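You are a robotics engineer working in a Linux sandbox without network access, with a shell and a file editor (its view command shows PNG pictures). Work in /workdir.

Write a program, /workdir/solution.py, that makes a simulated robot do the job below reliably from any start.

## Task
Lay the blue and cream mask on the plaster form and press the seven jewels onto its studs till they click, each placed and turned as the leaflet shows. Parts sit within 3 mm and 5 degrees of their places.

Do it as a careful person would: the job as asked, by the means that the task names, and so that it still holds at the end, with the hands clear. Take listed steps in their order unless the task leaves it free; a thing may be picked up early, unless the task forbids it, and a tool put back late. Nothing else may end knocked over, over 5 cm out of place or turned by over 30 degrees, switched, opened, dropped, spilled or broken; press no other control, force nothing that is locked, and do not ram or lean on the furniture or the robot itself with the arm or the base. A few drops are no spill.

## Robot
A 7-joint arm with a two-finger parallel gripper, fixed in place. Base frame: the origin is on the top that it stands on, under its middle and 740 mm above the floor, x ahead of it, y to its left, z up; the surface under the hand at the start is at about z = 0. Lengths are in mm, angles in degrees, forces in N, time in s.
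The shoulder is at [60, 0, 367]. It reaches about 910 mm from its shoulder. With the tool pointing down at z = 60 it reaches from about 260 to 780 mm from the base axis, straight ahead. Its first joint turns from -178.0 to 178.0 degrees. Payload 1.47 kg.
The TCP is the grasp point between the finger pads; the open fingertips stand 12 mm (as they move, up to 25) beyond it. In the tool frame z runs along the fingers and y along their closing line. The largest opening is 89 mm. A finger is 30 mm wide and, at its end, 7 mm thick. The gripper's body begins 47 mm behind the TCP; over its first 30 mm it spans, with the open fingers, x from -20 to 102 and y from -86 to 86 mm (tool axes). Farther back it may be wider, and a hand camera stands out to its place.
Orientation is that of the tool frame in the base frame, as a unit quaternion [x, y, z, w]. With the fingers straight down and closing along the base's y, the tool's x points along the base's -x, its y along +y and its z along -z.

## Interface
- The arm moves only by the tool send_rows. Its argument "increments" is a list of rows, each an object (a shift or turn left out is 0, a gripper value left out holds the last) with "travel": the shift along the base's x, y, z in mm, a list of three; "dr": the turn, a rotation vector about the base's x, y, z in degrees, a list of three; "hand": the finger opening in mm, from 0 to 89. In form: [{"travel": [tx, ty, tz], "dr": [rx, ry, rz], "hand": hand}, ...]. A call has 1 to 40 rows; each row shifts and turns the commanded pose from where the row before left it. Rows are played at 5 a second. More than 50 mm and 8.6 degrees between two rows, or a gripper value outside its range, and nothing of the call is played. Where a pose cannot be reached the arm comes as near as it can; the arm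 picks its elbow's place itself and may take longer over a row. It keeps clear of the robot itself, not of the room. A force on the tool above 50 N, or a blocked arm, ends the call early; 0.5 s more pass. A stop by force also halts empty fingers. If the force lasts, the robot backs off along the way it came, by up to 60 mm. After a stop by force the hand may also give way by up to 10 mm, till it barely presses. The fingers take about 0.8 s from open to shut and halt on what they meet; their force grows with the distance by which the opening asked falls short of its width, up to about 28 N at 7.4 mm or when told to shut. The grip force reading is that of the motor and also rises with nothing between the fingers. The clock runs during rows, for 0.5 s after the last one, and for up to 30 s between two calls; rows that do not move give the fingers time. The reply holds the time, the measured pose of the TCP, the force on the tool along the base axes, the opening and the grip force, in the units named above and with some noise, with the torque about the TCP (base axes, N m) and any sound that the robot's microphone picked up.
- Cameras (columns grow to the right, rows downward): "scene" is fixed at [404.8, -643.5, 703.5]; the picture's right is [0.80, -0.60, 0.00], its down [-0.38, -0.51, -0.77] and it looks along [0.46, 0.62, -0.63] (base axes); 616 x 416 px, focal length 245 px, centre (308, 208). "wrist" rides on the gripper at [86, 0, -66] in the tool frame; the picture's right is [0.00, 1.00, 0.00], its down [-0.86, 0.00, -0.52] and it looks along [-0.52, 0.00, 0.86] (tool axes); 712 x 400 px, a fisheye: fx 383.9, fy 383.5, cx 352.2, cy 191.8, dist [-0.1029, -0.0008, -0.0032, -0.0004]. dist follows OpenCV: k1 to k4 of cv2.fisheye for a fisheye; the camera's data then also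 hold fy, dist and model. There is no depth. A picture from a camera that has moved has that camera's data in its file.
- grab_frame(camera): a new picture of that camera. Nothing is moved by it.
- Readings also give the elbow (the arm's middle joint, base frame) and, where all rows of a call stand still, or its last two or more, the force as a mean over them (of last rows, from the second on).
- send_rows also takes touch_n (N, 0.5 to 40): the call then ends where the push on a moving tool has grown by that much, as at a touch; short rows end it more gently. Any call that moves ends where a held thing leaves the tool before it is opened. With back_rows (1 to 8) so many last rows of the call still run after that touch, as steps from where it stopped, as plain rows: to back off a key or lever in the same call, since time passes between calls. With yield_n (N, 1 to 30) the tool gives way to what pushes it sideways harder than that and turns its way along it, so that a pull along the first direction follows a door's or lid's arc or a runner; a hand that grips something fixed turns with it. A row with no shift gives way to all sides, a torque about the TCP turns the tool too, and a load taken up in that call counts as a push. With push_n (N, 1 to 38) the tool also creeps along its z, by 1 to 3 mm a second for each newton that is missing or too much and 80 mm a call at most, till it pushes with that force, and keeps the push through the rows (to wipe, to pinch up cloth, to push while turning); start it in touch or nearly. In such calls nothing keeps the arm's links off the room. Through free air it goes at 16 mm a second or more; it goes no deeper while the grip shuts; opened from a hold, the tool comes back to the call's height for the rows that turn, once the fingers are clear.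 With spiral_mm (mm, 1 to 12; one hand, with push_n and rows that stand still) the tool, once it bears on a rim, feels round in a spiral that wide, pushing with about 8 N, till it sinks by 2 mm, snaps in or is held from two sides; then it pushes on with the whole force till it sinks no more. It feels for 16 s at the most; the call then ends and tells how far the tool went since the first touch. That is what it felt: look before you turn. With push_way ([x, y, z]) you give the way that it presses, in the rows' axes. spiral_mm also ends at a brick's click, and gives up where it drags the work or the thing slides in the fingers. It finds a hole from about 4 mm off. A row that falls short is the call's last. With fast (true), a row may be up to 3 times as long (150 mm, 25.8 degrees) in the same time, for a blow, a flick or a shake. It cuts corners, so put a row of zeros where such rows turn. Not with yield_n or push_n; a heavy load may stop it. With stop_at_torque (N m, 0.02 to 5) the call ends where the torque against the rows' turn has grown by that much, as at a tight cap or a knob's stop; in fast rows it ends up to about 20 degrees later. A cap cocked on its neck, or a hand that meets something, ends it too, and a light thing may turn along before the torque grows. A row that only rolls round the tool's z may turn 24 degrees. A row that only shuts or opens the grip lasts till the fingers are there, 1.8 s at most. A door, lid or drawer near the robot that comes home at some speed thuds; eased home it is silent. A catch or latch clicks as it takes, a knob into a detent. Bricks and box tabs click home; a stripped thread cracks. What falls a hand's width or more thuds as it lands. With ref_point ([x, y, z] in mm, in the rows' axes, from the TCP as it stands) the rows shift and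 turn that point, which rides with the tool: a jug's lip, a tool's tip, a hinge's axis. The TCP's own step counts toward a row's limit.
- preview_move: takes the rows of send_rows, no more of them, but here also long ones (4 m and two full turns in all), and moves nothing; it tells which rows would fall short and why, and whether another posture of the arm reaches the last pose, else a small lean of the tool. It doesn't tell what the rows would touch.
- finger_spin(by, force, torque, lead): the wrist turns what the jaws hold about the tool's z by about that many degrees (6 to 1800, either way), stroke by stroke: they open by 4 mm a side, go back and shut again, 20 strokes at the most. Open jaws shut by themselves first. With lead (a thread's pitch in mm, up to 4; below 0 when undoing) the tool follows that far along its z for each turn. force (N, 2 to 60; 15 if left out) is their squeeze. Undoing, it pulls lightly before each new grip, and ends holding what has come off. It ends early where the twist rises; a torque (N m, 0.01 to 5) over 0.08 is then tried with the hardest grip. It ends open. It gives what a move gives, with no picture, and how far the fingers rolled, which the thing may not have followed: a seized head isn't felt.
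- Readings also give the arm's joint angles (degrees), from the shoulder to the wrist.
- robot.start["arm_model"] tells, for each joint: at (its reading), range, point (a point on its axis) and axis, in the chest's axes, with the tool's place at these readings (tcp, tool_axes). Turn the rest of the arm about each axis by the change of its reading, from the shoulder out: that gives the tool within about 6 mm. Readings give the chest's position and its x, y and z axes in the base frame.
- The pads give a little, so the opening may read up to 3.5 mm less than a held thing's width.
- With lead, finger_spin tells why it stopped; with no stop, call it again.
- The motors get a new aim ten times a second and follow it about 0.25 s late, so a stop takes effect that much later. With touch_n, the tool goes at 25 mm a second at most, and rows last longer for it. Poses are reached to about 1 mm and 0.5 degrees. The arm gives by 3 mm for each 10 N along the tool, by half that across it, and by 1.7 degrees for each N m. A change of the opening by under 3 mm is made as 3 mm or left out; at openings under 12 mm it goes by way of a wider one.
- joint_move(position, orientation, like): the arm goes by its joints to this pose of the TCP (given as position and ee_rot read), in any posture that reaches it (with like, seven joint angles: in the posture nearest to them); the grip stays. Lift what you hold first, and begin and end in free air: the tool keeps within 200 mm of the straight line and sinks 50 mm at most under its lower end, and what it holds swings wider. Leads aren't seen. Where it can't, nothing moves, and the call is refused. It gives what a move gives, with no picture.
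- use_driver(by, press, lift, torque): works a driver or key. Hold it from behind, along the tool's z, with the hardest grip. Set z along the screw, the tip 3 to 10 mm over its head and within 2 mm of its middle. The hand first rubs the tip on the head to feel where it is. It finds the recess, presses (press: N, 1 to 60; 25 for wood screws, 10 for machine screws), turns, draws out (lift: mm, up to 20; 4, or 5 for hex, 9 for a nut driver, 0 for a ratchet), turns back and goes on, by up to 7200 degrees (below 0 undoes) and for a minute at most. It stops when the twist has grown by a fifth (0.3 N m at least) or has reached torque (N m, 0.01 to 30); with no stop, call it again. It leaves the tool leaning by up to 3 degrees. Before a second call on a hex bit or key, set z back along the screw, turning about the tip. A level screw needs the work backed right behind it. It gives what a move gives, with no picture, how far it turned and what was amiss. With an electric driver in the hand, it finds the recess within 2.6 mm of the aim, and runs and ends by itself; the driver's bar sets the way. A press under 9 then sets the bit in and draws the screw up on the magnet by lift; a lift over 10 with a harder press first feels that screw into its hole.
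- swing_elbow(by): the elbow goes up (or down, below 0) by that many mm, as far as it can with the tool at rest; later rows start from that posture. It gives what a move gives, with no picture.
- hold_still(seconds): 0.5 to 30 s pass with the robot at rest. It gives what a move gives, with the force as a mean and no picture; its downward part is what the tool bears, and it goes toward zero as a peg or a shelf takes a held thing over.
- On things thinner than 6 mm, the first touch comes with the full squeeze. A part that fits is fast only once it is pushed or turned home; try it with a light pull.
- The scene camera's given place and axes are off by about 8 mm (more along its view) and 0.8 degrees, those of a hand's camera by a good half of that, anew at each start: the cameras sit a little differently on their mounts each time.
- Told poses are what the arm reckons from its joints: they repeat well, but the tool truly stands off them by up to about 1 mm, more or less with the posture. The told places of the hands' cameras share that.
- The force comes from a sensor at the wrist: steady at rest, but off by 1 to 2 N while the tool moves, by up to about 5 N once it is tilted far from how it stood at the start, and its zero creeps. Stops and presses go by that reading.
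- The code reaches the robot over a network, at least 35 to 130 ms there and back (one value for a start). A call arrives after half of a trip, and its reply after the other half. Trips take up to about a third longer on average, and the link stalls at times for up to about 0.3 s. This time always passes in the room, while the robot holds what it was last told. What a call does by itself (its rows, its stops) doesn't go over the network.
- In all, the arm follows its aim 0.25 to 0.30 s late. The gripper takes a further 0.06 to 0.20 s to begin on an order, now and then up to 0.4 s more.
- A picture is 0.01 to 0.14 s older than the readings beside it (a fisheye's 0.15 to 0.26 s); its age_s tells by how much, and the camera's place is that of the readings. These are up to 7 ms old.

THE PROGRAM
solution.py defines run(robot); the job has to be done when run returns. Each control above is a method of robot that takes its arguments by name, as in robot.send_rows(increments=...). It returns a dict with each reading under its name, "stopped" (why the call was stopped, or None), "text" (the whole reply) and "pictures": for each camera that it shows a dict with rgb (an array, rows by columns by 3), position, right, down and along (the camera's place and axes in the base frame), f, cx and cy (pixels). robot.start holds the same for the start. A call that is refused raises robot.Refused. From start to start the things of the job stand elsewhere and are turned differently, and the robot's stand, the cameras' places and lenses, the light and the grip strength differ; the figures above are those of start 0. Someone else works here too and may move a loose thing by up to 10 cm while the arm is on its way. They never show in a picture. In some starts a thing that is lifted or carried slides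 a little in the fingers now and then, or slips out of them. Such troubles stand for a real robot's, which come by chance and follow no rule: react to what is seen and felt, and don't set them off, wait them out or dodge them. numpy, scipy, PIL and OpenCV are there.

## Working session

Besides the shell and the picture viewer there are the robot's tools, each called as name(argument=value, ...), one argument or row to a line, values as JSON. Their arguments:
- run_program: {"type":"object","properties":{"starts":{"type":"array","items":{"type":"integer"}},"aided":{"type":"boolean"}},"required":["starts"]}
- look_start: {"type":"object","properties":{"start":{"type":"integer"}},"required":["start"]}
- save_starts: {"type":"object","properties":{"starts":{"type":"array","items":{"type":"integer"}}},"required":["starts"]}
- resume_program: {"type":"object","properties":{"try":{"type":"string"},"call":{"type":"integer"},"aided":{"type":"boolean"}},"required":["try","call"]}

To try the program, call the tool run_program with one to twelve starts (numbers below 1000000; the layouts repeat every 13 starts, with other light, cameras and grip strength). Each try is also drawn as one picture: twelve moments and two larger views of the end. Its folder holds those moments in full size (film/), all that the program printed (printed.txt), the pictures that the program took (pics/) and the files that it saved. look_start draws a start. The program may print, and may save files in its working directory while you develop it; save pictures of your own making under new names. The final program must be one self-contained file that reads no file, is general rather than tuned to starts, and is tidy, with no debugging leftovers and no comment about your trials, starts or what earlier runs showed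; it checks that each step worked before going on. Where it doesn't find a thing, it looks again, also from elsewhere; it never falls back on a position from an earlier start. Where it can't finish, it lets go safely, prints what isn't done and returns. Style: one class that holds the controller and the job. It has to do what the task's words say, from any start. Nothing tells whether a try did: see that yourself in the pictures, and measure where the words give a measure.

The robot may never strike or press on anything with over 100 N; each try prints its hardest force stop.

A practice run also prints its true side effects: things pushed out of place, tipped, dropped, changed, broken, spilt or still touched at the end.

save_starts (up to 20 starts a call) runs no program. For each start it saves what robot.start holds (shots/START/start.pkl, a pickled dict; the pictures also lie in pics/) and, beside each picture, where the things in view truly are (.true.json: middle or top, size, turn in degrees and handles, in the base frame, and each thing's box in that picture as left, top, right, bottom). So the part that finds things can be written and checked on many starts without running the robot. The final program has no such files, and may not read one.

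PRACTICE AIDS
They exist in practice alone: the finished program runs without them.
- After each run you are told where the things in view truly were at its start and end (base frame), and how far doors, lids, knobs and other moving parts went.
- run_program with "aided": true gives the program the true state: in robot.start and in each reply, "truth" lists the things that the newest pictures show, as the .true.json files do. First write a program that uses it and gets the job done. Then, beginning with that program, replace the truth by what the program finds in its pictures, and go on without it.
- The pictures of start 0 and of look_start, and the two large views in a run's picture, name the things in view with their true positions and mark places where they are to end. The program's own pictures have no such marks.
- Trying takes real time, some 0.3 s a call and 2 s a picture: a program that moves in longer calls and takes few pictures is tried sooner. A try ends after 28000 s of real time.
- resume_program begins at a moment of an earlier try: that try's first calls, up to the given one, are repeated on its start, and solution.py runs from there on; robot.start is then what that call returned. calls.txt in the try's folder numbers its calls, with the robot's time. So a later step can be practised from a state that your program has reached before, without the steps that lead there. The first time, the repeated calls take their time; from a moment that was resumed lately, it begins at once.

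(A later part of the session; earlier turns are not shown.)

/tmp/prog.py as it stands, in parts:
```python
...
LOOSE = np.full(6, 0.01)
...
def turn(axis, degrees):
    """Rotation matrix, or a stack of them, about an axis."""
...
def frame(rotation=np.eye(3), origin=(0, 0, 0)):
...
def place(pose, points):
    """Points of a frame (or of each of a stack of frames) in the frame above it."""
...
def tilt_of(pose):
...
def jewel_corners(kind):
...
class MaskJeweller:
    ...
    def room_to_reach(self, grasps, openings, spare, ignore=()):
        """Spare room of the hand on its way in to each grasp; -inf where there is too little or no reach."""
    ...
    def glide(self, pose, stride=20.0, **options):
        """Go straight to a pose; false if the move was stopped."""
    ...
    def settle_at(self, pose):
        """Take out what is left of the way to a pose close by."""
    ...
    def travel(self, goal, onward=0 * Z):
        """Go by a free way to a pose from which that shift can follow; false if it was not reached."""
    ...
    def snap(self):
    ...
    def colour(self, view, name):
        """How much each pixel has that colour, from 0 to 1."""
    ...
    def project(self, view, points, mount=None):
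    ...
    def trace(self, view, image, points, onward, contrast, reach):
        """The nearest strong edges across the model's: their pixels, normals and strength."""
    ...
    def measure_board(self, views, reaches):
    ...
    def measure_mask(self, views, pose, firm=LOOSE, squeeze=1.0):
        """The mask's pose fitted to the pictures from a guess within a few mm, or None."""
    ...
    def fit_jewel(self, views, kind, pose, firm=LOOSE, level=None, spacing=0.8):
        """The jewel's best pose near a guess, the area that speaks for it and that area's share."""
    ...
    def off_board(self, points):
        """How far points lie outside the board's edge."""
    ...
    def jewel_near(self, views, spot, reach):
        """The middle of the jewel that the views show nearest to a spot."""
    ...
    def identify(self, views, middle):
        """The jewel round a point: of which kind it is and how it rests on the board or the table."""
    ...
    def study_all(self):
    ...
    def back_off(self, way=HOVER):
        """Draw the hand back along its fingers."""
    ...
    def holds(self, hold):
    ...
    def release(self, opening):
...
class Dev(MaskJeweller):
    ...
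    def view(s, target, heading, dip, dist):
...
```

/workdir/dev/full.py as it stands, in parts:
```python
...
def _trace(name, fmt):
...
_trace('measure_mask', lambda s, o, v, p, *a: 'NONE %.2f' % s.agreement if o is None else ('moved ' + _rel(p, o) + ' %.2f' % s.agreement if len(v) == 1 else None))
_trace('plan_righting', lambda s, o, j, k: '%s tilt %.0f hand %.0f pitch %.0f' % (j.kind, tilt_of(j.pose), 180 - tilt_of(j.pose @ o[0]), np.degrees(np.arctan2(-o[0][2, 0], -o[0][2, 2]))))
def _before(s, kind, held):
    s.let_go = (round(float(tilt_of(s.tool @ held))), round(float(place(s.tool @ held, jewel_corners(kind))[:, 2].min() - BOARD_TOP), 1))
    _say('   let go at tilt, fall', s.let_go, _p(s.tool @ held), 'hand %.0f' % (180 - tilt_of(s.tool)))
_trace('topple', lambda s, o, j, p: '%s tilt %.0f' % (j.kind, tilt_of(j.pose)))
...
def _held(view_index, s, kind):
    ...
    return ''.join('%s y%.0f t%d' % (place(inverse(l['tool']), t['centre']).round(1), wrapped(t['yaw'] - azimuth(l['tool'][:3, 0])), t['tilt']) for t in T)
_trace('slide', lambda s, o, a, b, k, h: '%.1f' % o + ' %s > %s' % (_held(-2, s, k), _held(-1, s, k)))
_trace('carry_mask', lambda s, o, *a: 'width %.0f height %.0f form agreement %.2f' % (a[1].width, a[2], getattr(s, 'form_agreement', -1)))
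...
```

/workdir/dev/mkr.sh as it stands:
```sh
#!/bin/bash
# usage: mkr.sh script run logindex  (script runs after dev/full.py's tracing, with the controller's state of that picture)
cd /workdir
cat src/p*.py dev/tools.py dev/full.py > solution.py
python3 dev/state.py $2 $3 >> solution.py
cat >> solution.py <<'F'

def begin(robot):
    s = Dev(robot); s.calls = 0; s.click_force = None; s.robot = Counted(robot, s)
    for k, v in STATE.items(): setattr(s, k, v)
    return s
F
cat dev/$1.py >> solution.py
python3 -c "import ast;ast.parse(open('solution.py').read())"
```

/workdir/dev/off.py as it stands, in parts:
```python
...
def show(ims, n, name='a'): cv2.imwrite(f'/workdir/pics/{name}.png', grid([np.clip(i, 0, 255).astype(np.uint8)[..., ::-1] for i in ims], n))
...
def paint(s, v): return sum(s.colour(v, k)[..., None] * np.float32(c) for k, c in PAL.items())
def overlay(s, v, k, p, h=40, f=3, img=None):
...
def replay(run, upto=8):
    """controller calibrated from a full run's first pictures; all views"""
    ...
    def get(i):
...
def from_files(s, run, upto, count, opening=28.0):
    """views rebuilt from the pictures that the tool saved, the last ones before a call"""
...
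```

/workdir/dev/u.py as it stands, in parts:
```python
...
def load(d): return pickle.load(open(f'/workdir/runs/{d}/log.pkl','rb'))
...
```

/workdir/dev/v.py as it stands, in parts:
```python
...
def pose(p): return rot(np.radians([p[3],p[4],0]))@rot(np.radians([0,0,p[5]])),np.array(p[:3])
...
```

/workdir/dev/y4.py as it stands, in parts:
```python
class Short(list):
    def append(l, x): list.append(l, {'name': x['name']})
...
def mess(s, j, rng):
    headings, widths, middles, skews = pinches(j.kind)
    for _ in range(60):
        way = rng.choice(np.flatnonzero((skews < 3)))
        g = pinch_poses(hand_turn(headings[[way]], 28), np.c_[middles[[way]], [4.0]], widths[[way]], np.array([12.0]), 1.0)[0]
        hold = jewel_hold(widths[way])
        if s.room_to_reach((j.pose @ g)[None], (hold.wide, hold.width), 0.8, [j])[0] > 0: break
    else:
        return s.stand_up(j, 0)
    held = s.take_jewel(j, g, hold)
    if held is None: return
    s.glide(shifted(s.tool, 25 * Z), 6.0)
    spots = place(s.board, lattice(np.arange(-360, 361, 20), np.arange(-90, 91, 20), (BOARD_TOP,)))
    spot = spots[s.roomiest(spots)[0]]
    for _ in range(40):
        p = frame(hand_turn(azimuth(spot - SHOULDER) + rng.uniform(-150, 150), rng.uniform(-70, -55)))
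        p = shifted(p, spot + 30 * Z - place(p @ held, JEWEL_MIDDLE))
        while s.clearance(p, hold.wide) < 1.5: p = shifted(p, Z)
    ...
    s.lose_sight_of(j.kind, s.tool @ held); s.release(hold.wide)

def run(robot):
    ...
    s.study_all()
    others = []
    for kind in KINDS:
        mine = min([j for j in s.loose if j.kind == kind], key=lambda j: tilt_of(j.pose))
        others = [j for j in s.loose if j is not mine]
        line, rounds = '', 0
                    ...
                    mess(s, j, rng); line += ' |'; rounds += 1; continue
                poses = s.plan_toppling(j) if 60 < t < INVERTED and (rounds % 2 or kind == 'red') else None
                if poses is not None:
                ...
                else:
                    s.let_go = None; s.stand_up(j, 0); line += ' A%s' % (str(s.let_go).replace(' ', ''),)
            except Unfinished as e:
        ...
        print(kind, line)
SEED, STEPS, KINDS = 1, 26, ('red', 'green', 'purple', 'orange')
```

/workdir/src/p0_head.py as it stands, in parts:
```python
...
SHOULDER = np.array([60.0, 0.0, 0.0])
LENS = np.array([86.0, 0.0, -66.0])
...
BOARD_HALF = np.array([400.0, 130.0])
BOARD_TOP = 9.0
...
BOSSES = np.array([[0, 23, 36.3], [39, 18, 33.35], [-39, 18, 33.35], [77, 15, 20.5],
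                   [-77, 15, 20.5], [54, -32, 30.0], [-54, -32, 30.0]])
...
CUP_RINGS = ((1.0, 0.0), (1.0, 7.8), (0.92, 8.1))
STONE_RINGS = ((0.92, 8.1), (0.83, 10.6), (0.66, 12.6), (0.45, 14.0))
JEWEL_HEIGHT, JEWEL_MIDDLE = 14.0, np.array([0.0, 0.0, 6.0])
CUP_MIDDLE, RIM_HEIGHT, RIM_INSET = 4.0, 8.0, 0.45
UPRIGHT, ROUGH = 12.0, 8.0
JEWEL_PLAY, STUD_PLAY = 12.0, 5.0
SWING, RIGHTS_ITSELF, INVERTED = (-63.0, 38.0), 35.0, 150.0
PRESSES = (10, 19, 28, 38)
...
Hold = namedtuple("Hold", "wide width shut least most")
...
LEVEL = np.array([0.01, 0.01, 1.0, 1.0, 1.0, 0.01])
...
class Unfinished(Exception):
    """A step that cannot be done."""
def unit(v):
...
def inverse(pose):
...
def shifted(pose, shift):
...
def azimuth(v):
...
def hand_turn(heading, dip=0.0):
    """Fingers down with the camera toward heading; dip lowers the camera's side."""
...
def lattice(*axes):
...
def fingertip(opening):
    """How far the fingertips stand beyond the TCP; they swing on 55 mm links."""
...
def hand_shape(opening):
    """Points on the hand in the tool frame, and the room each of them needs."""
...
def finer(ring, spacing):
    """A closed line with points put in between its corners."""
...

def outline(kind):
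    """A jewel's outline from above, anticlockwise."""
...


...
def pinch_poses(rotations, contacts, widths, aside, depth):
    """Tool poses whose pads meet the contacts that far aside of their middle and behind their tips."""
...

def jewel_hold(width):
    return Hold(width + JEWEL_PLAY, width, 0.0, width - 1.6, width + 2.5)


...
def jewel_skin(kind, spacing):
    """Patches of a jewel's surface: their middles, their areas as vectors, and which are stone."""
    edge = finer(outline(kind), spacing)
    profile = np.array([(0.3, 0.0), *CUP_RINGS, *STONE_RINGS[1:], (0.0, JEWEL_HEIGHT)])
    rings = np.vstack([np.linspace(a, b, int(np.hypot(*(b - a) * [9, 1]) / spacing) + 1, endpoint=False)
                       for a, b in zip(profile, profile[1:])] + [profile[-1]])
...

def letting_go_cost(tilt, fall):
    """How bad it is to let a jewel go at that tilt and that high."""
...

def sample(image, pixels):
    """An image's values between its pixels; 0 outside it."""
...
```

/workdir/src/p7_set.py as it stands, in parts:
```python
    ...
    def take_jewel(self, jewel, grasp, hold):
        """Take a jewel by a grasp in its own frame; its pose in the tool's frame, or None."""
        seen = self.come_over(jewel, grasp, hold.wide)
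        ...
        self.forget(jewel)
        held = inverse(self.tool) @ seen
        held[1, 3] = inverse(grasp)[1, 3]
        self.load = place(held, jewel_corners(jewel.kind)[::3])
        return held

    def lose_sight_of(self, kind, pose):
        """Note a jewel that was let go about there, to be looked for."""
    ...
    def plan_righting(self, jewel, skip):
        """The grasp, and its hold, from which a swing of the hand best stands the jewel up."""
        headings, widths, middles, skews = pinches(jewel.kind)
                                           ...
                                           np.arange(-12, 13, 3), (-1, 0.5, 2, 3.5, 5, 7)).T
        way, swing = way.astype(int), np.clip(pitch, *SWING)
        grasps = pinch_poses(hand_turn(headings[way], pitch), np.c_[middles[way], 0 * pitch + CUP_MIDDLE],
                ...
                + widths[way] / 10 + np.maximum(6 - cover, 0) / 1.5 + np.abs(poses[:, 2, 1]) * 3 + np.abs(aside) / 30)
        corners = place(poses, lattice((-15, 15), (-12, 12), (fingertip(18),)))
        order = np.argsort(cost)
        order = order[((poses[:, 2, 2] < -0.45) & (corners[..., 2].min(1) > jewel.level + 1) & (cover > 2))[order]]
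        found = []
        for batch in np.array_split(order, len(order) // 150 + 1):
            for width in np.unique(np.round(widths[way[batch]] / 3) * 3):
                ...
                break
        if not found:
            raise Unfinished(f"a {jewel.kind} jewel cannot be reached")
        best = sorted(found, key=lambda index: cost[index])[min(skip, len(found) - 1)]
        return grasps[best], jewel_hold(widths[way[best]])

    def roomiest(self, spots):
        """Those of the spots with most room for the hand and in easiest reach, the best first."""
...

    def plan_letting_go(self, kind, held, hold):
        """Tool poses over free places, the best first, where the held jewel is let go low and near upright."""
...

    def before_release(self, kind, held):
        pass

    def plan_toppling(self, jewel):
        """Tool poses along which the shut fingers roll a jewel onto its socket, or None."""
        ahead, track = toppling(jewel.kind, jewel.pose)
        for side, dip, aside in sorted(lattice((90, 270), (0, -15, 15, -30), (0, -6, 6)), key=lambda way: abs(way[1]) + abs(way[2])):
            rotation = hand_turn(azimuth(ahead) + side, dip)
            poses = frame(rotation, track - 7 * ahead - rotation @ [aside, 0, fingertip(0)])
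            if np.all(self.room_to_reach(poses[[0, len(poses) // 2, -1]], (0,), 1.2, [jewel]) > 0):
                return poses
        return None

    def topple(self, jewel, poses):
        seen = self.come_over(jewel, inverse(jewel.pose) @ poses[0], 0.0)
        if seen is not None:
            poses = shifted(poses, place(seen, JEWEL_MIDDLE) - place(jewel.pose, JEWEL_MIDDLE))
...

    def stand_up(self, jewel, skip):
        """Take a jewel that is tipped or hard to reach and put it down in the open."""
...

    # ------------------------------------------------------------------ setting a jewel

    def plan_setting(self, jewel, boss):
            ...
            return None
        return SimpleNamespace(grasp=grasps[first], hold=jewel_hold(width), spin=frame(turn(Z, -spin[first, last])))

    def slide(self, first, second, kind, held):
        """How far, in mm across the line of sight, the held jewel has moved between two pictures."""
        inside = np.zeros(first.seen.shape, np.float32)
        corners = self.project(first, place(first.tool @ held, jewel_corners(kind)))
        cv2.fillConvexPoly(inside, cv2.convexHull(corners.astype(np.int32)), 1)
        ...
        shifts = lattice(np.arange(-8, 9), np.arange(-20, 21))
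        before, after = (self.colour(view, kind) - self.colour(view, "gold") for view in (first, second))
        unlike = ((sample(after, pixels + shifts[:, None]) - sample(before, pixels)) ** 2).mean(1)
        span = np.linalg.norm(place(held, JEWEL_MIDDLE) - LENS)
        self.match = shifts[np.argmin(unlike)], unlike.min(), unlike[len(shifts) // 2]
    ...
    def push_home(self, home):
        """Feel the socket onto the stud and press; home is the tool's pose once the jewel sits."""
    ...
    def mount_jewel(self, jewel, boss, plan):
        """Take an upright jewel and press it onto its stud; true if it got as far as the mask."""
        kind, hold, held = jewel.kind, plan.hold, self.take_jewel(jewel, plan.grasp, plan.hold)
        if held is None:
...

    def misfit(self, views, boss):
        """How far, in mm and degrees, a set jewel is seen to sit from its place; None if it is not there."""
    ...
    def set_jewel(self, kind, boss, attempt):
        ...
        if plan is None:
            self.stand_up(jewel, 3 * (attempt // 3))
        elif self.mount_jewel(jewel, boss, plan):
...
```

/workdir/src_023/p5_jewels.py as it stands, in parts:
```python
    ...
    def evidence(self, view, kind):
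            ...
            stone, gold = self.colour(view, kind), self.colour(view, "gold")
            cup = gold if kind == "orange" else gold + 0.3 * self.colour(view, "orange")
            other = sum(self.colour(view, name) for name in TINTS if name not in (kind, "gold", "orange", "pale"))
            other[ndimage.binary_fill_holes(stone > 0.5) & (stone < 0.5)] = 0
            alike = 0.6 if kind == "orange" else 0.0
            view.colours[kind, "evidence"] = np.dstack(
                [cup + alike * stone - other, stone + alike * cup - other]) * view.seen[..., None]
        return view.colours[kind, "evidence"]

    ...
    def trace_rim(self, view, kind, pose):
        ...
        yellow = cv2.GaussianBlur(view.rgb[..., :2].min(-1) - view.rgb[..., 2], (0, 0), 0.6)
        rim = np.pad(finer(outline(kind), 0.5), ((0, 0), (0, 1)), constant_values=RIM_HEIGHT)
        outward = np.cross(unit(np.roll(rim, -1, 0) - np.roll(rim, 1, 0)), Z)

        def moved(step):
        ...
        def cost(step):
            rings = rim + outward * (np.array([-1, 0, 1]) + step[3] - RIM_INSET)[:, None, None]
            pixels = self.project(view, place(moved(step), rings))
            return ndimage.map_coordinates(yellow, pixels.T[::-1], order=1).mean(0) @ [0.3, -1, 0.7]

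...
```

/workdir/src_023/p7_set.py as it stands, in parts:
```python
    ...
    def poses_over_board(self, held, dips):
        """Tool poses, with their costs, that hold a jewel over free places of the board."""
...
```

View /workdir/pics/a.png

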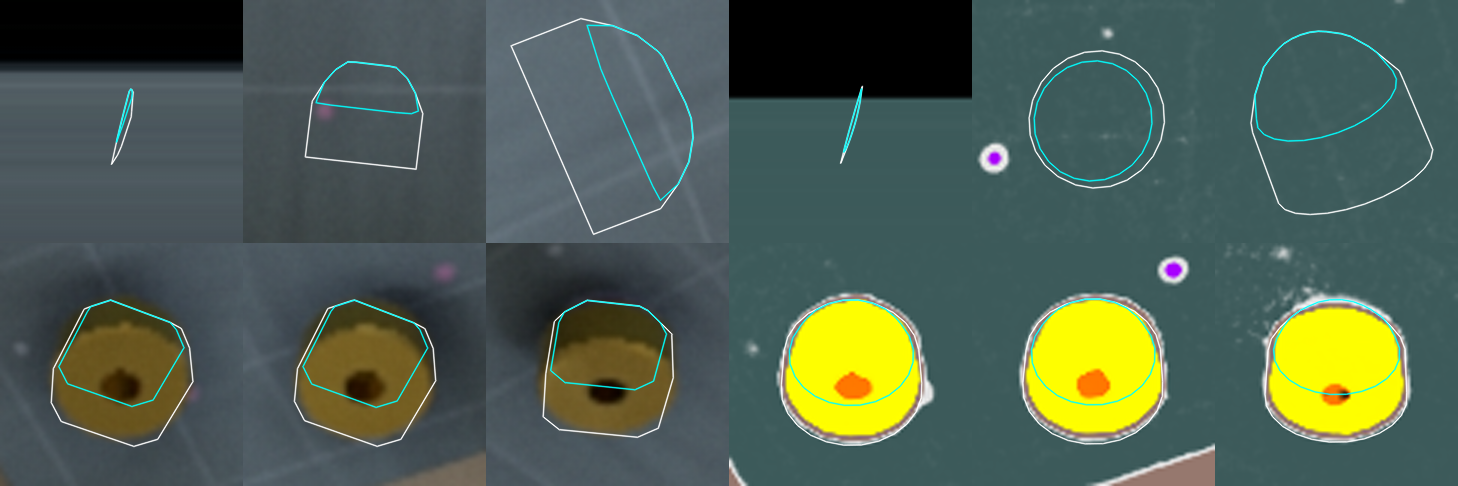

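```bash
cd /workdir && ls runs | tr '\n' ' '; cat > dev/mkset.py <<'E'
"""collect the close-up studies of runs into small cases: cropped nothing, only references"""
from dev.off import *
import re,os
cases=[]
for run in sorted(os.listdir('/workdir/runs')):
    f=f'/workdir/runs/{run}/trace.txt'
    if not os.path.exists(f) or int(run[:3])<20 or run[:3] in('024','025'): continue
    seen={}
    for line in open(f):
        m=re.match(r'\[(\d+)\|(\d+)\] identify (\w+) \[(.*?)\].*views (\d)\{(\w+).*\[(.*?)\] y(-?\d+) t(\d+)\}',line)
        if not m: continue
        c=dict(run=run,n=int(m[2]),got=m[3],views=int(m[5]),kind=m[6],centre=np.array(m[7].split(),float),yaw=int(m[8]),tilt=int(m[9]))
        k=(c['kind'],c['tilt']//20); seen[k]=seen.get(k,0)+1
        if seen[k]<=5 or c['got']!=c['kind']: cases.append(c)
pickle.dump(cases,open('/workdir/dev/cases.pkl','wb')); print(len(cases))
E
cat >> dev/off.py <<'E'
def each_case(cases):
    run = None
    for c in cases:
        if c['run'] != run:
            run = c['run']; s, get, L = replay('023_start8' if run == '026_start8' else run)
            nums = sorted(int(f.split('/')[-1].split('_')[0]) for f in glob.glob(f'/workdir/runs/{run}/pics/*_wrist.json'))
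        if run == '026_start8':
            get(29); V = from_files(s, run, nums[c['n'] - 1], c['views'])
        else:
            V = [get(i) for i in range(c['n'] - c['views'], c['n'])]
        yield c, s, V
E
dev/py dev/mkset.py
cat > dev/ident.py <<'E'
from dev.off import *
import sys
cases=pickle.load(open('/workdir/dev/cases.pkl','rb'))
sel=sys.argv[1] if len(sys.argv)>1 else 'odd'
bad=0;n=0;marg=[]
for c,s,V in each_case([c for c in cases if sel=='all' or c['tilt']>20 or c['kind']=='orange']):
    fits=[];base=s.fit_jewel
    def spy(*a,**k):
        r=base(*a,**k); fits.append(r); return r
    s.fit_jewel=spy
    j=s.identify(V,s.jewel_near(V,c['centre'],12)); s.fit_jewel=base
    ok=lambda f:f.kind==c['kind'] and abs(tilt_of(f.pose)-c['tilt'])<13
    good=max([f.score for f in fits[:-1] if ok(f)]+[0]); other=max([f for f in fits[:-1] if not ok(f)],key=lambda f:f.score,default=None)
    m=good/other.score if other else 9; n+=1; marg.append(m)
    if not ok(j) or m<1.04: bad+=not ok(j); print(c['run'],c['n'],c['kind'],c['tilt'],'->',j.kind,round(tilt_of(j.pose)),'%.2f'%j.share,'margin %.2f'%m,other.kind,round(tilt_of(other.pose)))
print(n,'cases',bad,'bad')
E
time dev/py dev/ident.py
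```

```text
003_start6 004_start6 005_start11 006_start0 006_start10 006_start3 006_start8 007_start4 008_start11 009_start11 010_start11 011_start11 012_start11 013_start12 014_start5 015_start2 015_start24 015_start8 016_start1 016_start12 016_start13 016_start16 016_start17 016_start18 016_start22 016_start23 016_start6 016_start7 017_start3 018_start3 019_start3 020_start0 020_start1 020_start5 020_start8 021_start1 022_start8 023_start0 023_start8 024_start0 025_start0 026_start8 98
020_start0 29 orange 0 -> orange 0 0.82 margin 1.03 orange 22
020_start1 58 red 180 -> red 173 0.70 margin 1.03 red 137
020_start1 62 red 180 -> red 176 0.79 margin 1.03 red 149
023_start0 29 orange 0 -> orange 21 0.77 margin 0.99 orange 21
026_start8 11 red 180 -> purple 138 0.38 margin 0.00 purple 139
026_start8 15 red 180 -> green 148 0.76 margin 0.97 green 149
026_start8 27 red 180 -> red 135 0.38 margin 0.76 red 136
026_start8 31 red 180 -> purple 142 0.42 margin 0.00 purple 145
026_start8 63 red 90 -> red 90 0.14 margin -0.97 orange 99
026_start8 107 red 90 -> red 91 0.18 margin -1.59 orange 115
026_start8 117 purple 90 -> purple 91 0.16 margin -0.68 purple 179
026_start8 129 purple 180 -> orange 148 0.37 margin 0.00 orange 148
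026_start8 133 purple 180 -> orange 129 0.74 margin 0.96 orange 131
026_start8 137 purple 180 -> orange 125 0.63 margin 0.83 orange 126
026_start8 141 purple 180 -> orange 136 0.58 margin 0.92 orange 137
026_start8 209 purple 180 -> purple 179 0.73 margin 1.00 orange 178
026_start8 253 purple 180 -> orange 169 0.55 margin 0.99 orange 170
026_start8 297 purple 180 -> purple 177 0.72 margin 1.03 orange 174
68 cases 10 bad
real	1m43.754s
user	2m31.664s
sys	0m1.301s
```

```bash
cd /workdir && tail -2 runs/026_start8/trace.txt | cut -c1-80; ls runs/026_start8/pics/*_wrist.json | sed 's/.*\///;s/_.*//' | sort -n | head -8 | tr '\n' ' '; head -3 runs/026_start8/trace.txt | cut -c1-80;  ls runs/026_start8/pics/*_wrist.json | wc -l
```

```text
[2285|314] take True want 18.8 got 18.8
   let go at tilt, fall (105, 1.1) [616.4 -80.7  21.2] yaw -55.8 tilt 104.6 hand
105 108 112 115 121 139 145 148 [21|4] take True want 20.9 got 21.2
[32|5] straighten 
[38|7] identify red [ 581.4 -194.7    8.7] yaw -52.6 tilt 0.2 share 0.61 views 3
315
```

```bash
cd /workdir && sed -i "s/nums\[c\['n'\] - 1\]/nums[c['n']]/" dev/off.py && time dev/py dev/ident.py
```

```text
020_start0 29 orange 0 -> orange 0 0.82 margin 1.03 orange 22
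020_start1 58 red 180 -> red 173 0.70 margin 1.03 red 137
020_start1 62 red 180 -> red 176 0.79 margin 1.03 red 149
023_start0 29 orange 0 -> orange 21 0.77 margin 0.99 orange 21
026_start8 27 red 180 -> red 178 0.77 margin 1.04 red 135
026_start8 125 purple 180 -> purple 176 0.76 margin 1.00 orange 179
026_start8 129 purple 180 -> purple 179 0.77 margin 1.01 orange 128
026_start8 133 purple 180 -> purple 178 0.76 margin 1.00 orange 120
026_start8 137 purple 180 -> purple 179 0.74 margin 1.00 orange 120
026_start8 141 purple 180 -> purple 179 0.76 margin 1.01 orange 178
026_start8 209 purple 180 -> purple 178 0.74 margin 1.00 orange 178
026_start8 253 purple 180 -> purple 177 0.76 margin 1.00 orange 130
026_start8 297 purple 180 -> orange 117 0.84 margin 1.00 orange 116
68 cases 2 bad
real	1m34.794s
user	2m20.585s
sys	0m0.901s
```

```bash
cd /workdir && cat > /tmp/t.py <<'E'
from dev.off import *
cases=pickle.load(open('/workdir/dev/cases.pkl','rb'))
sel=[c for c in cases if (c['run'],c['n']) in [('026_start8',297),('020_start1',58),('023_start0',26),('023_start8',26),('023_start0',29)]]
ims=[]
for c,s,V in each_case(sel):
    j=s.identify(V,s.jewel_near(V,c['centre'],12))
    if c['kind']=='purple': j=s.fit_jewel(V,'purple',frame(turn(X,180),c['centre']+[0,0,7]),LOOSE,9.)
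    print(c['run'],c['kind'],c['tilt'],j.pose[:3,3],j.level,place(j.pose,jewel_corners(j.kind))[:,2].min())
    for v in V[:2]:
        ims+=[overlay(s,v,j.kind,j.pose,34,4,img=v.rgb*1.5),overlay(s,v,j.kind,j.pose,34,4,img=paint(s,v))]
show(ims,4)
E
dev/py /tmp/t.py
```

```text
020_start1 red 180 [356.35 377.29  22.95] 9.0 8.383954894974154
023_start0 red 180 [450.05 261.55  12.58] 0.0 -1.6397940490915133
023_start0 orange 0 [165.88 315.97   4.23] 0.0 0.8299520505269751
023_start8 orange 122 [ 518.35 -334.14    9.94] 0.0 -0.9421528279349971
026_start8 purple 180 [625.32 -66.75  22.24] 9.0 8.136318807046491
```

View /workdir/pics/a.png

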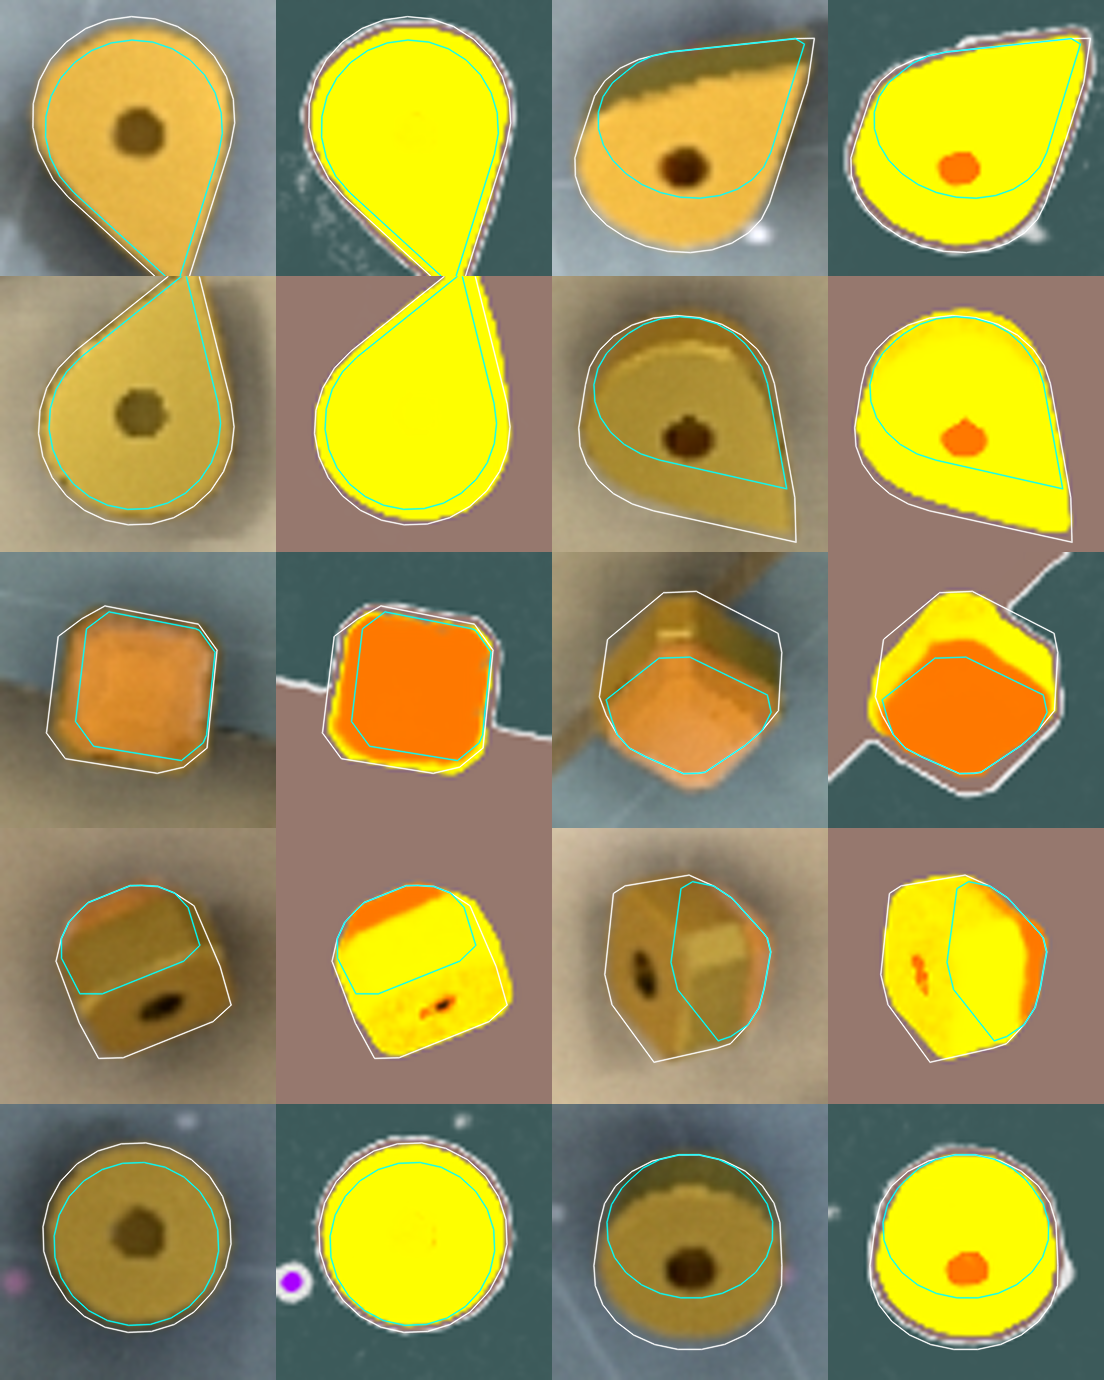

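```bash
cd /workdir && cat > /tmp/e.py <<'E'
from dev.sub import *
sub('p0_head.py','''    """Patches of a jewel's surface: their middles, their areas as vectors, and which are stone."""
    edge = finer(outline(kind), spacing)
    profile = np.array([(0.3, 0.0), *CUP_RINGS, *STONE_RINGS[1:], (0.0, JEWEL_HEIGHT)])
''','''    """Patches of a jewel, less its blurred fringe: their middles, their areas as vectors, and which are stone."""
    edge = finer(outline(kind), spacing)
    edge -= FRINGE * outward(edge)
    profile = np.array([(0.3, 0.0), *CUP_RINGS, *STONE_RINGS[1:], (0.0, JEWEL_HEIGHT)])
    profile[:, 1] = np.clip(profile[:, 1], FRINGE, JEWEL_HEIGHT - FRINGE)
''')
sub('p0_head.py','def outline(','''def outward(ring):
    """The normals of an anticlockwise closed line."""
    return unit(np.roll(ring, -1, 0) - np.roll(ring, 1, 0))[:, ::-1] * [1, -1]


def outline(''')
sub('p0_head.py','CUP_MIDDLE, RIM_HEIGHT, RIM_INSET = 4.0, 8.0, 0.45','CUP_MIDDLE, RIM_HEIGHT, RIM_INSET, FRINGE = 4.0, 8.0, 0.45, 0.4')
sub('p5_jewels.py','''        rim = np.pad(finer(outline(kind), 0.5), ((0, 0), (0, 1)), constant_values=RIM_HEIGHT)
        outward = np.cross(unit(np.roll(rim, -1, 0) - np.roll(rim, 1, 0)), Z)
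''','''        rim = finer(outline(kind), 0.5)
''')
sub('p5_jewels.py','''            rings = rim + outward * (np.array([-1, 0, 1]) + step[3] - RIM_INSET)[:, None, None]
            pixels = self.project(view, place(moved(step), rings))
''','''            rings = rim + outward(rim) * (np.array([-1, 0, 1]) + step[3] - RIM_INSET)[:, None, None]
            pixels = self.project(view, place(moved(step), rings @ [X, Y] + RIM_HEIGHT * Z))
''')
sub('p5_jewels.py','''            cup = gold if kind == "orange" else gold + 0.3 * self.colour(view, "orange")
''','''            cup = gold + 0.4 * self.colour(view, "orange")
''')
sub('p5_jewels.py','''            alike = 0.6 if kind == "orange" else 0.0
            view.colours[kind, "evidence"] = np.dstack(
                [cup + alike * stone - other, stone + alike * cup - other]) * view.seen[..., None]
''','''            stone = stone + 0.3 * gold * (kind == "orange")
            view.colours[kind, "evidence"] = np.dstack([cup - other, stone - other]) * view.seen[..., None]
''')
E
dev/py /tmp/e.py; sed -i 's/if not ok(j) or m<1.04/if not ok(j) or m<1.05/' dev/ident.py; time dev/py dev/ident.py
```

```text
020_start0 23 orange 0 -> orange 0 0.84 margin 1.05 orange 22
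020_start0 26 red 180 -> red 179 0.94 margin 1.03 red 167
020_start0 29 orange 0 -> orange 0 0.88 margin 1.03 orange 22
020_start0 45 red 180 -> red 179 0.91 margin 1.03 red 158
020_start0 53 red 180 -> red 179 0.91 margin 1.03 red 166
020_start1 58 red 180 -> red 178 0.78 margin 1.03 red 141
020_start8 59 green 171 -> green 179 0.90 margin 1.04 green 140
023_start0 29 orange 0 -> orange 0 0.86 margin 1.00 orange 21
026_start8 129 purple 180 -> purple 179 0.87 margin 1.04 purple 142
68 cases 0 bad
real	1m23.810s
user	2m3.880s
sys	0m0.710s
```

```bash
cd /workdir && cat > /tmp/e.py <<'E'
from dev.sub import *
cut('p0_head.py','def letting_go_cost','def sample(','''def letting_go_cost(tilt, fall, at_edge):
    """How bad it is to let a jewel go at that tilt and that high, on the flat or at the board's edge."""
    flat = np.interp(tilt, (0, RIGHTS_ITSELF, 55, ON_ITS_SIDE + 6, ON_ITS_SIDE + 15), (0, 1, 8, 8, 20))
    return np.where(at_edge, 3 + np.abs(tilt - ON_ITS_SIDE) / 5, flat) + np.maximum(fall, 0) / 3


def toppling(kind, pose):
    """The way to push a tipped jewel, and the track of two fingertips that roll it past its balance."""
    ahead, skin = -unit(pose[:3, 2] * [1, 1, 0]), jewel_skin(kind, 0.8)[0]
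    points, facet = place(pose, skin), skin[:, 2] > JEWEL_HEIGHT - 0.5
    middle = points[facet & (points[:, 2] > points[facet, 2].max() - 1.5)].mean(0) * [1, 1, 0]
    beside = np.abs((points - middle) @ np.cross(ahead, Z)) > NEST / 2
    profile, track = np.c_[(points - middle) @ ahead, points[:, 2]], []
    for _ in np.arange(tilt_of(pose), RIGHTS_ITSELF, -5):
        height = profile[facet, 1].max() - 1
        track.append([profile[beside & (profile[:, 1] > height), 0].min(), height])
        pivot = profile[np.argmin(profile[:, 1] - 0.04 * profile[:, 0])]
        profile = (profile - pivot) @ turn(Z, 5)[:2, :2] + pivot
    return ahead, middle + np.vstack([np.subtract(track[0], [4, 0]), track]) @ [ahead, Z]


''')
sub('p0_head.py','SWING, RIGHTS_ITSELF, INVERTED = (-63.0, 38.0), 35.0, 150.0','''SWING, RIGHTS_ITSELF, ON_ITS_SIDE, INVERTED = (-63.0, 38.0), 35.0, 89.0, 150.0
OVER_EDGE, NEST = np.array([0.0, 0.0, 9.0]), 8.0''')
cut('p7_set.py','        way, swing = way.astype(int)','        corners = place(poses, lattice((-15','''        way = way.astype(int)
        grasps = pinch_poses(hand_turn(headings[way], pitch), np.c_[middles[way], 0 * pitch + CUP_MIDDLE],
                             widths[way], aside, depth)
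        wall = np.linspace(-0.9, 0.9, 5)[:, None, None] * CUP_MIDDLE * grasps[:, 2, :3]
        cover = np.minimum(depth - wall[..., 2], 15 - np.abs(aside + wall[..., 0])).max(0)
        at_edge = np.array([[0], [1]])
        swing = np.clip(pitch - at_edge * np.sign(pitch) * ON_ITS_SIDE, *SWING)
        poses, left, lean = jewel.pose @ grasps, np.abs(pitch - swing), np.radians(swing)
        fall = (depth * np.cos(lean) + (15 - aside * np.sign(lean)) * np.abs(np.sin(lean))
                - np.interp(left, (0, 40), (2.5, 7)) - at_edge * BOARD_TOP)
        cost = (letting_go_cost(left, fall, at_edge).min(0) + (180 - tilt_of(poses)) / 60 + skews[way] / 6
                + widths[way] / 10 + np.maximum(6 - cover, 0) / 1.5 + np.abs(poses[:, 2, 1]) * 3 + np.abs(aside) / 30)
''')
sub('p7_set.py','''        order = order[((poses[:, 2, 2] < -0.45) & (corners[..., 2].min(1) > jewel.level + 1) & (cover > 2))[order]]
''','''        order = order[((poses[:, 2, 2] < -0.45) & (corners[..., 2].min(1) > jewel.level + 1) & (cover > 2)
                       & (np.abs(poses[:, 2, 1]) < (0.25 if tilt_of(jewel.pose) > 60 else 1)))[order]]
''')
sub('p7_set.py','''        if not found:
            raise Unfinished(f"a {jewel.kind} jewel cannot be reached")
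''','''        if not found:
            return None
''')
sub('p7_set.py','''        return grasps[best], jewel_hold(widths[way[best]])''','''        return grasps[best], jewel_hold(widths[way[best]], 3.5)''')
sub('p0_head.py','''def jewel_hold(width):
    return Hold(width + JEWEL_PLAY, width, 0.0, width - 1.6, width + 2.5)''','''def jewel_hold(width, doubt):
    return Hold(width + JEWEL_PLAY, width, 0.0, width - doubt, width + doubt)''')
sub('p7_set.py','hold=jewel_hold(width)','hold=jewel_hold(width, 1.6)')
sub('p7_set.py','"""The grasp, and its hold, from which a swing of the hand best stands the jewel up."""','"""The grasp, and its hold, from which a swing of the hand best stands the jewel up, or None."""')
cut('p7_set.py','    def plan_letting_go','    def before_release','''    def poses_over_board(self, held, upright):
        """Tool poses, with their costs, that hold a jewel nearly upright over free places of the board."""
        dips = np.clip(upright, *SWING) - np.sign(upright) * np.array([0, 6, 12, 20, 30, 45])
        spots = place(self.board, lattice(np.arange(-360, 361, 20), np.arange(-90, 91, 20), (BOARD_TOP,)))
        spots = spots[self.roomiest(spots)[:60:3]]
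        rank, side, dip = lattice(np.arange(len(spots)), np.arange(-150, 151, 30), dips).T
        spots = spots[rank.astype(int)]
        poses = frame(hand_turn(azimuth(spots - SHOULDER) + side, dip))
        poses, fall = self.lowered(shifted(poses, spots - place(poses @ held.pose, JEWEL_MIDDLE)), held)
        return poses, letting_go_cost(tilt_of(poses @ held.pose), fall, False) + rank / 8 + np.abs(side) / 240

    def poses_over_edge(self, held, upright):
        """Tool poses, with their costs, from which a jewel on its side tips off the board's edge, socket first."""
        dips = np.clip(upright - np.sign(upright) * ON_ITS_SIDE, *SWING) - np.sign(upright) * np.array([0, 6, 14])
        rim = finer(BOARD_HALF * [[1, 1], [-1, 1], [-1, -1], [1, -1]], 20)
        rim = rim[np.max(BOARD_HALF - np.abs(rim), 1) > 25]
        spots = place(self.board, rim @ [X, Y] + BOARD_TOP * Z)
        inward = -np.trunc(rim / BOARD_HALF * 1.001) @ self.board[:3, :2].T
        order = self.roomiest(spots)
        rank, dip = lattice(np.arange(len(order)), dips).T
        choice = order[rank.astype(int)]
        poses = frame(hand_turn(azimuth(inward[choice]) - azimuth(hand_turn(0, dip) @ held.pose[:3, 2]), dip))
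        poses, fall = self.lowered(shifted(poses, spots[choice] - place(poses @ held.pose, OVER_EDGE)), held)
        return poses, letting_go_cost(tilt_of(poses @ held.pose), fall, True) + rank / 40

    def lowered(self, poses, held):
        """The poses lowered till the jewel or the hand nearly touches, and how far the jewel would fall."""
        def room_below(points, room):
            points = place(poses, points)
            return (points[..., 2] - room - BOARD_TOP * (self.off_board(points) < room)).min(1)

        points, room = hand_shape(held.hold.width)
        jewel = room_below(place(held.pose, jewel_skin(held.kind, 1.5)[0]), FRINGE + 0.3)
        way = np.minimum(jewel, room_below(points, room + 1.3))
        return shifted(poses, -way[:, None] * Z), jewel - way

    def plan_letting_go(self, held):
        """Tool poses, the best first, where the held jewel can be let go low so that it ends upright."""
        upright = np.degrees(np.arctan2(-held.pose[0, 2], -held.pose[2, 2]))
        poses, costs = map(np.concatenate, zip(self.poses_over_board(held, upright), self.poses_over_edge(held, upright)))
        for batch in np.array_split(poses[np.argsort(costs)], 12):
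            yield from batch[self.room_to_reach(batch, (held.hold.wide, held.hold.width), 0.5) > 0]

    def put_down(self, held):
        """Let the held jewel go at a free place."""
        for pose in islice(self.plan_letting_go(held), 4):
            if self.holds(held.hold) and self.travel(shifted(pose, 25 * Z), -25 * Z) and self.holds(held.hold):
                on_board = inverse(self.board) @ pose
                self.measure_board([self.snap(), *self.overview], (10, 5, 3))
                if self.glide(self.board @ on_board, 4.0, touch_n=6):
                    self.settle_at(self.board @ on_board)
                break
        else:
            if self.holds(held.hold):
                raise Unfinished(f"there is no room to put the {held.kind} jewel down")
        self.lose_sight_of(held.kind, self.tool @ held.pose)
        self.before_release(held.kind, held.pose)
        self.release(held.hold.wide)

''')
cut('p7_set.py','    def plan_toppling','    def topple','''    def plan_toppling(self, jewel):
        """Tool poses along which the sides of both fingers roll a jewel onto its socket, or None."""
        ahead, track = toppling(jewel.kind, jewel.pose)
        for lean, side in lattice((0, 15, 30), (1, -1)):
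            rotation = hand_turn(azimuth(side * ahead), side * lean)
            poses = frame(rotation, track - rotation @ [15 * side, 0, fingertip(NEST)])
            if np.all(self.room_to_reach(poses[[0, len(poses) // 2, -1]], (NEST,), 1.2, [jewel]) > 0):
                return poses
        return None

''')
sub('p7_set.py','inverse(jewel.pose) @ poses[0], 0.0)','inverse(jewel.pose) @ poses[0], NEST)')
sub('p7_set.py','''    def topple(self, jewel, poses):
''','''    def topple(self, jewel, poses):
        """Push a jewel that lies on its side over."""
''')
cut('p7_set.py','    def stand_up(self','    # ------------------------------------------------------------------ setting','''    def stand_up(self, jewel, attempt):
        """Take a jewel that is tipped or hard to reach and put it down in the open, or push it over."""
        grip = self.plan_righting(jewel, 3 * (attempt // 3))
        push = self.plan_toppling(jewel) if 60 < tilt_of(jewel.pose) < INVERTED else None
        if push is not None and (grip is None or attempt % 4 == 3):
            self.topple(jewel, push)
        elif grip is None:
            raise Unfinished(f"the {jewel.kind} jewel cannot be reached")
        else:
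            held = self.take_jewel(jewel, *grip)
            if held is not None:
                self.glide(shifted(self.tool, 25 * Z), 6.0)
                self.put_down(held)

''')
sub('p7_set.py','self.stand_up(jewel, 3 * (attempt // 3))','self.stand_up(jewel, attempt)')
sub('p7_set.py','''"""Take a jewel by a grasp in its own frame; its pose in the tool's frame, or None."""''','''"""Take a jewel by a grasp in its own frame; what is held, with its pose in the tool's frame, or None."""''')
sub('p7_set.py','''        held = inverse(self.tool) @ seen
        held[1, 3] = inverse(grasp)[1, 3]
        self.load = place(held, jewel_corners(jewel.kind)[::3])
        return held
''','''        pose = inverse(self.tool) @ seen
        pose[1, 3] = inverse(grasp)[1, 3]
        self.load = place(pose, jewel_corners(jewel.kind)[::3])
        return SimpleNamespace(kind=jewel.kind, pose=pose, hold=hold)
''')
cut('p7_set.py','        kind, hold, held = jewel.kind','    def misfit','''        held = self.take_jewel(jewel, plan.grasp, plan.hold)
        if held is None:
            return False
        first, on_stud = self.snap(), frame(origin=BOSSES[boss]) @ inverse(held.pose @ plan.spin)
        self.glide(shifted(self.tool, 25 * Z), 6.0)
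        over = self.mask @ shifted(on_stud, 14 * Z)
        arrived = self.holds(held.hold) and self.travel(over, -20 * Z) and self.holds(held.hold)
        if arrived:
            self.settle_at(over)
            view = self.snap()
            mask = self.measure_mask([view], self.mask, 20 * LEVEL)
            if mask is not None and self.slide(first, view, held) < 1.2 and self.push_home(mask @ on_stud):
                self.set[boss] = held.kind
                self.release(held.hold.width + STUD_PLAY)
                return True
        if self.holds(held.hold):
            self.back_off(25)
            self.put_down(held)
        else:
            self.lose_sight_of(held.kind, self.tool @ held.pose)
        return arrived

''')
sub('p7_set.py','def slide(self, first, second, kind, held)','def slide(self, first, second, held)')
sub('p7_set.py','place(first.tool @ held, jewel_corners(kind))','place(first.tool @ held.pose, jewel_corners(held.kind))')
sub('p7_set.py','(self.colour(view, kind) - self.colour(view, "gold") for','(self.colour(view, held.kind) - self.colour(view, "gold") for')
sub('p7_set.py','place(held, JEWEL_MIDDLE) - LENS','place(held.pose, JEWEL_MIDDLE) - LENS')
sub('/workdir/dev/full.py',"lambda s, o, a, b, k, h: '%.1f' % o + ' %s > %s' % (_held(-2, s, k), _held(-1, s, k))","lambda s, o, a, b, h: '%.1f' % o + ' %s > %s' % (_held(-2, s, h.kind), _held(-1, s, h.kind))")
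sub('/workdir/dev/full.py',"_trace('plan_righting', lambda s, o, j, k: '%s","_trace('plan_righting', lambda s, o, j, k: 'NONE' if o is None else '%s")
sub('/workdir/dev/full.py',"min() - BOARD_TOP), 1))","min() - BOARD_TOP), 1), round(float(s.off_board(place(s.tool @ held, JEWEL_MIDDLE))), 1))")
sub('/workdir/dev/full.py',"let go at tilt, fall'","let go at tilt, fall, off'")
E
dev/py /tmp/e.py
cat > /tmp/t.py <<'E'
from dev.off import *
import time
s,get,L=replay('023_start8'); get(37)
s.joints=L[37]['joints']
spot=np.array([511,-222,9.])
for kind,tilt,spin in [('red',180,0),('green',180,0),('purple',180,0),('orange',180,0),('orange',122,0),('orange',137,0),('orange',90,0),('green',90,0),('green',130,0),('purple',90,0),('purple',122,0),('red',124,122.6),('red',90,122.6),('red',124,0),('purple',35,0),('red',35,0),('green',35,0)]:
    R=turn(Z,40)@turn(X,tilt)@turn(Z,spin); p=frame(R,spot); p=shifted(p,(9-place(p,jewel_corners(kind))[:,2].min())*Z)
    j=SimpleNamespace(kind=kind,pose=p,level=9.,doubt=1.); s.loose=[j]
    t=time.time()
    o=s.plan_righting(j,0)
    if 60<tilt<150:
        P=s.plan_toppling(j); tr=toppling(kind,p)[1]; print('    push',P is not None,(tr[[1,len(tr)//2,-1],2]-9).round(1),np.linalg.norm(tr[-1,:2]-tr[1,:2]).round(1))
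    if o is None: print(kind,tilt,None); continue
    g,h=o; held=inverse(g); t1=time.time()-t; s.loose=[]
    P=list(islice(s.plan_letting_go(SimpleNamespace(kind=kind,pose=held,hold=h)),4)); q=P[0]
    c=place(held,[0,0,4])
    print(kind,tilt,'hand %.0f roll %.0f w %.1f aside %.0f depth %.1f'%(180-tilt_of(p@g),np.degrees(np.arcsin((p@g)[2,1])),h.width,c[0],fingertip(h.width)-c[2]),'-> hand %.0f tilt %.0f fall %.1f off %.1f'%(180-tilt_of(q),tilt_of(q@held),place(q@held,jewel_corners(kind))[:,2].min()-9,s.off_board(place(q@held,JEWEL_MIDDLE))),len(P),'%.1f %.1f s'%(t1,time.time()-t-t1))
E
dev/py /tmp/t.py
```

```text
red 180 hand 28 roll 0 w 20.9 aside 4 depth 4.2 -> hand 63 tilt 89 fall -0.6 off 3.0 4 0.2 0.3 s
green 180 hand 28 roll -0 w 17.0 aside 3 depth 3.5 -> hand 63 tilt 89 fall -1.6 off 3.0 4 0.2 0.2 s
purple 180 hand 28 roll -0 w 18.8 aside 3 depth 3.5 -> hand 63 tilt 89 fall 0.4 off 3.0 4 0.2 0.2 s
orange 180 hand 28 roll -0 w 16.0 aside -0 depth 2.0 -> hand 63 tilt 89 fall -0.6 off 3.0 4 0.2 0.2 s
    push True [ 5.7 11.9 16.2] 17.9
orange 122 hand 2 roll -0 w 16.0 aside 0 depth 5.0 -> hand 31 tilt 89 fall -0.6 off 3.0 4 0.2 0.2 s
    push True [ 4.  10.8 16.2] 20.1
orange 137 hand 1 roll 0 w 16.0 aside 0 depth 3.5 -> hand 47 tilt 89 fall -0.6 off 3.0 4 0.2 0.3 s
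    push True [10.1 14.6 16.2] 12.1
orange 90 hand 2 roll 0 w 16.0 aside -12 depth 5.0 -> hand 63 tilt 25 fall -0.0 off -80.0 4 0.2 0.3 s
    push True [10.8 15.2 16.6] 11.9
green 90 hand 2 roll 0 w 28.0 aside -12 depth 5.0 -> hand 63 tilt 25 fall -0.1 off -80.0 4 0.2 0.3 s
    push True [ 5.2 11.8 16.5] 18.1
green 130 hand 2 roll 0 w 28.0 aside -0 depth 5.0 -> hand 39 tilt 89 fall -0.8 off 3.0 4 0.2 0.3 s
    push True [12.2 16.5 17.5] 13.8
purple 90 hand 2 roll 0 w 19.0 aside -12 depth 7.0 -> hand 63 tilt 25 fall -0.1 off -80.0 4 0.2 0.3 s
    push True [ 7.3 14.  17.6] 20.8
purple 122 hand 2 roll -0 w 19.0 aside 0 depth 5.0 -> hand 31 tilt 89 fall -0.9 off 3.0 4 0.2 0.3 s
    push True [ 7.7 14.4 18. ] 21.4
red 124 hand 9 roll -8 w 28.5 aside 2 depth 4.5 -> hand 39 tilt 89 fall -0.9 off 3.0 4 0.1 0.3 s
    push True [13.2 17.3 18.1] 13.8
red 90 NoneTraceback (most recent call last):
  File "/tmp/t.py", line 12, in <module>
    P=s.plan_toppling(j); tr=toppling(kind,p)[1]; print('    push',P is not None,(tr[[1,len(tr)//2,-1],2]-9).round(1),np.linalg.norm(tr[-1,:2]-tr[1,:2]).round(1))
  File "/tmp/prog.py", line 1476, in plan_toppling
    ahead, track = toppling(jewel.kind, jewel.pose)
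                   ~~~~~~~~^^^^^^^^^^^^^^^^^^^^^^^^
  File "/tmp/prog.py", line 322, in toppling
    track.append([profile[beside & (profile[:, 1] > height), 0].min(), height])
                  ~~~~~~~~~~~~~~~~~~~~~~~~~~~~~~~~~~~~~~~~~~~~~~~~~^^
    return umr_minimum(a, axis, None, out, keepdims, initial, where)
ValueError: zero-size array to reduction operation minimum which has no identity
```

```bash
cd /workdir && cat > /tmp/e.py <<'E'
from dev.sub import *
sub('p0_head.py','''    beside = np.abs((points - middle) @ np.cross(ahead, Z)) > NEST / 2
''','''    between = np.abs((points - middle) @ np.cross(ahead, Z)) < NEST / 2
''')
sub('p0_head.py','''profile[beside & (profile[:, 1] > height), 0].min()''','''np.min((profile[:, 0] + 3 * between)[profile[:, 1] > height])''')
f='/workdir/dev/y4.py'
sub(f,'''    for kind in KINDS:
''','''    for kind in KINDS:
        s.study_all()
''')
sub(f,'hold = jewel_hold(widths[way])','hold = jewel_hold(widths[way], 3)')
sub(f,'''    if held is None: return
''','''    if held is None: return
    held = held.pose
''')
sub(f,"hand_turn(headings[[way]], 28), np.c_[middles[[way]], [4.0]], widths[[way]], np.array([12.0]), 1.0)","hand_turn(headings[[way]], 33), np.c_[middles[[way]], [4.0]], widths[[way]], np.array([13.0]), 1.0)")
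sub(f,"(rounds % 2 or kind == 'red')","(rounds % 3 == 2)")
sub(f,"s.let_go = None; s.stand_up(j, 0); line += ' A%s' % (str(s.let_go).replace(' ', ''),)","s.let_go = None; s.stand_up(j, 0); line += ' A(%d,%.0f,%.0f)' % s.let_go if s.let_go else ' c' if j.doubt != ROUGH else ' miss'")
sub(f,"SEED, STEPS, KINDS = 1, 26,","SEED, STEPS, KINDS = 2, 22,")
E
dev/py /tmp/e.py; dev/mkr.sh y4 023_start8 29
```

```text
(no output)
```

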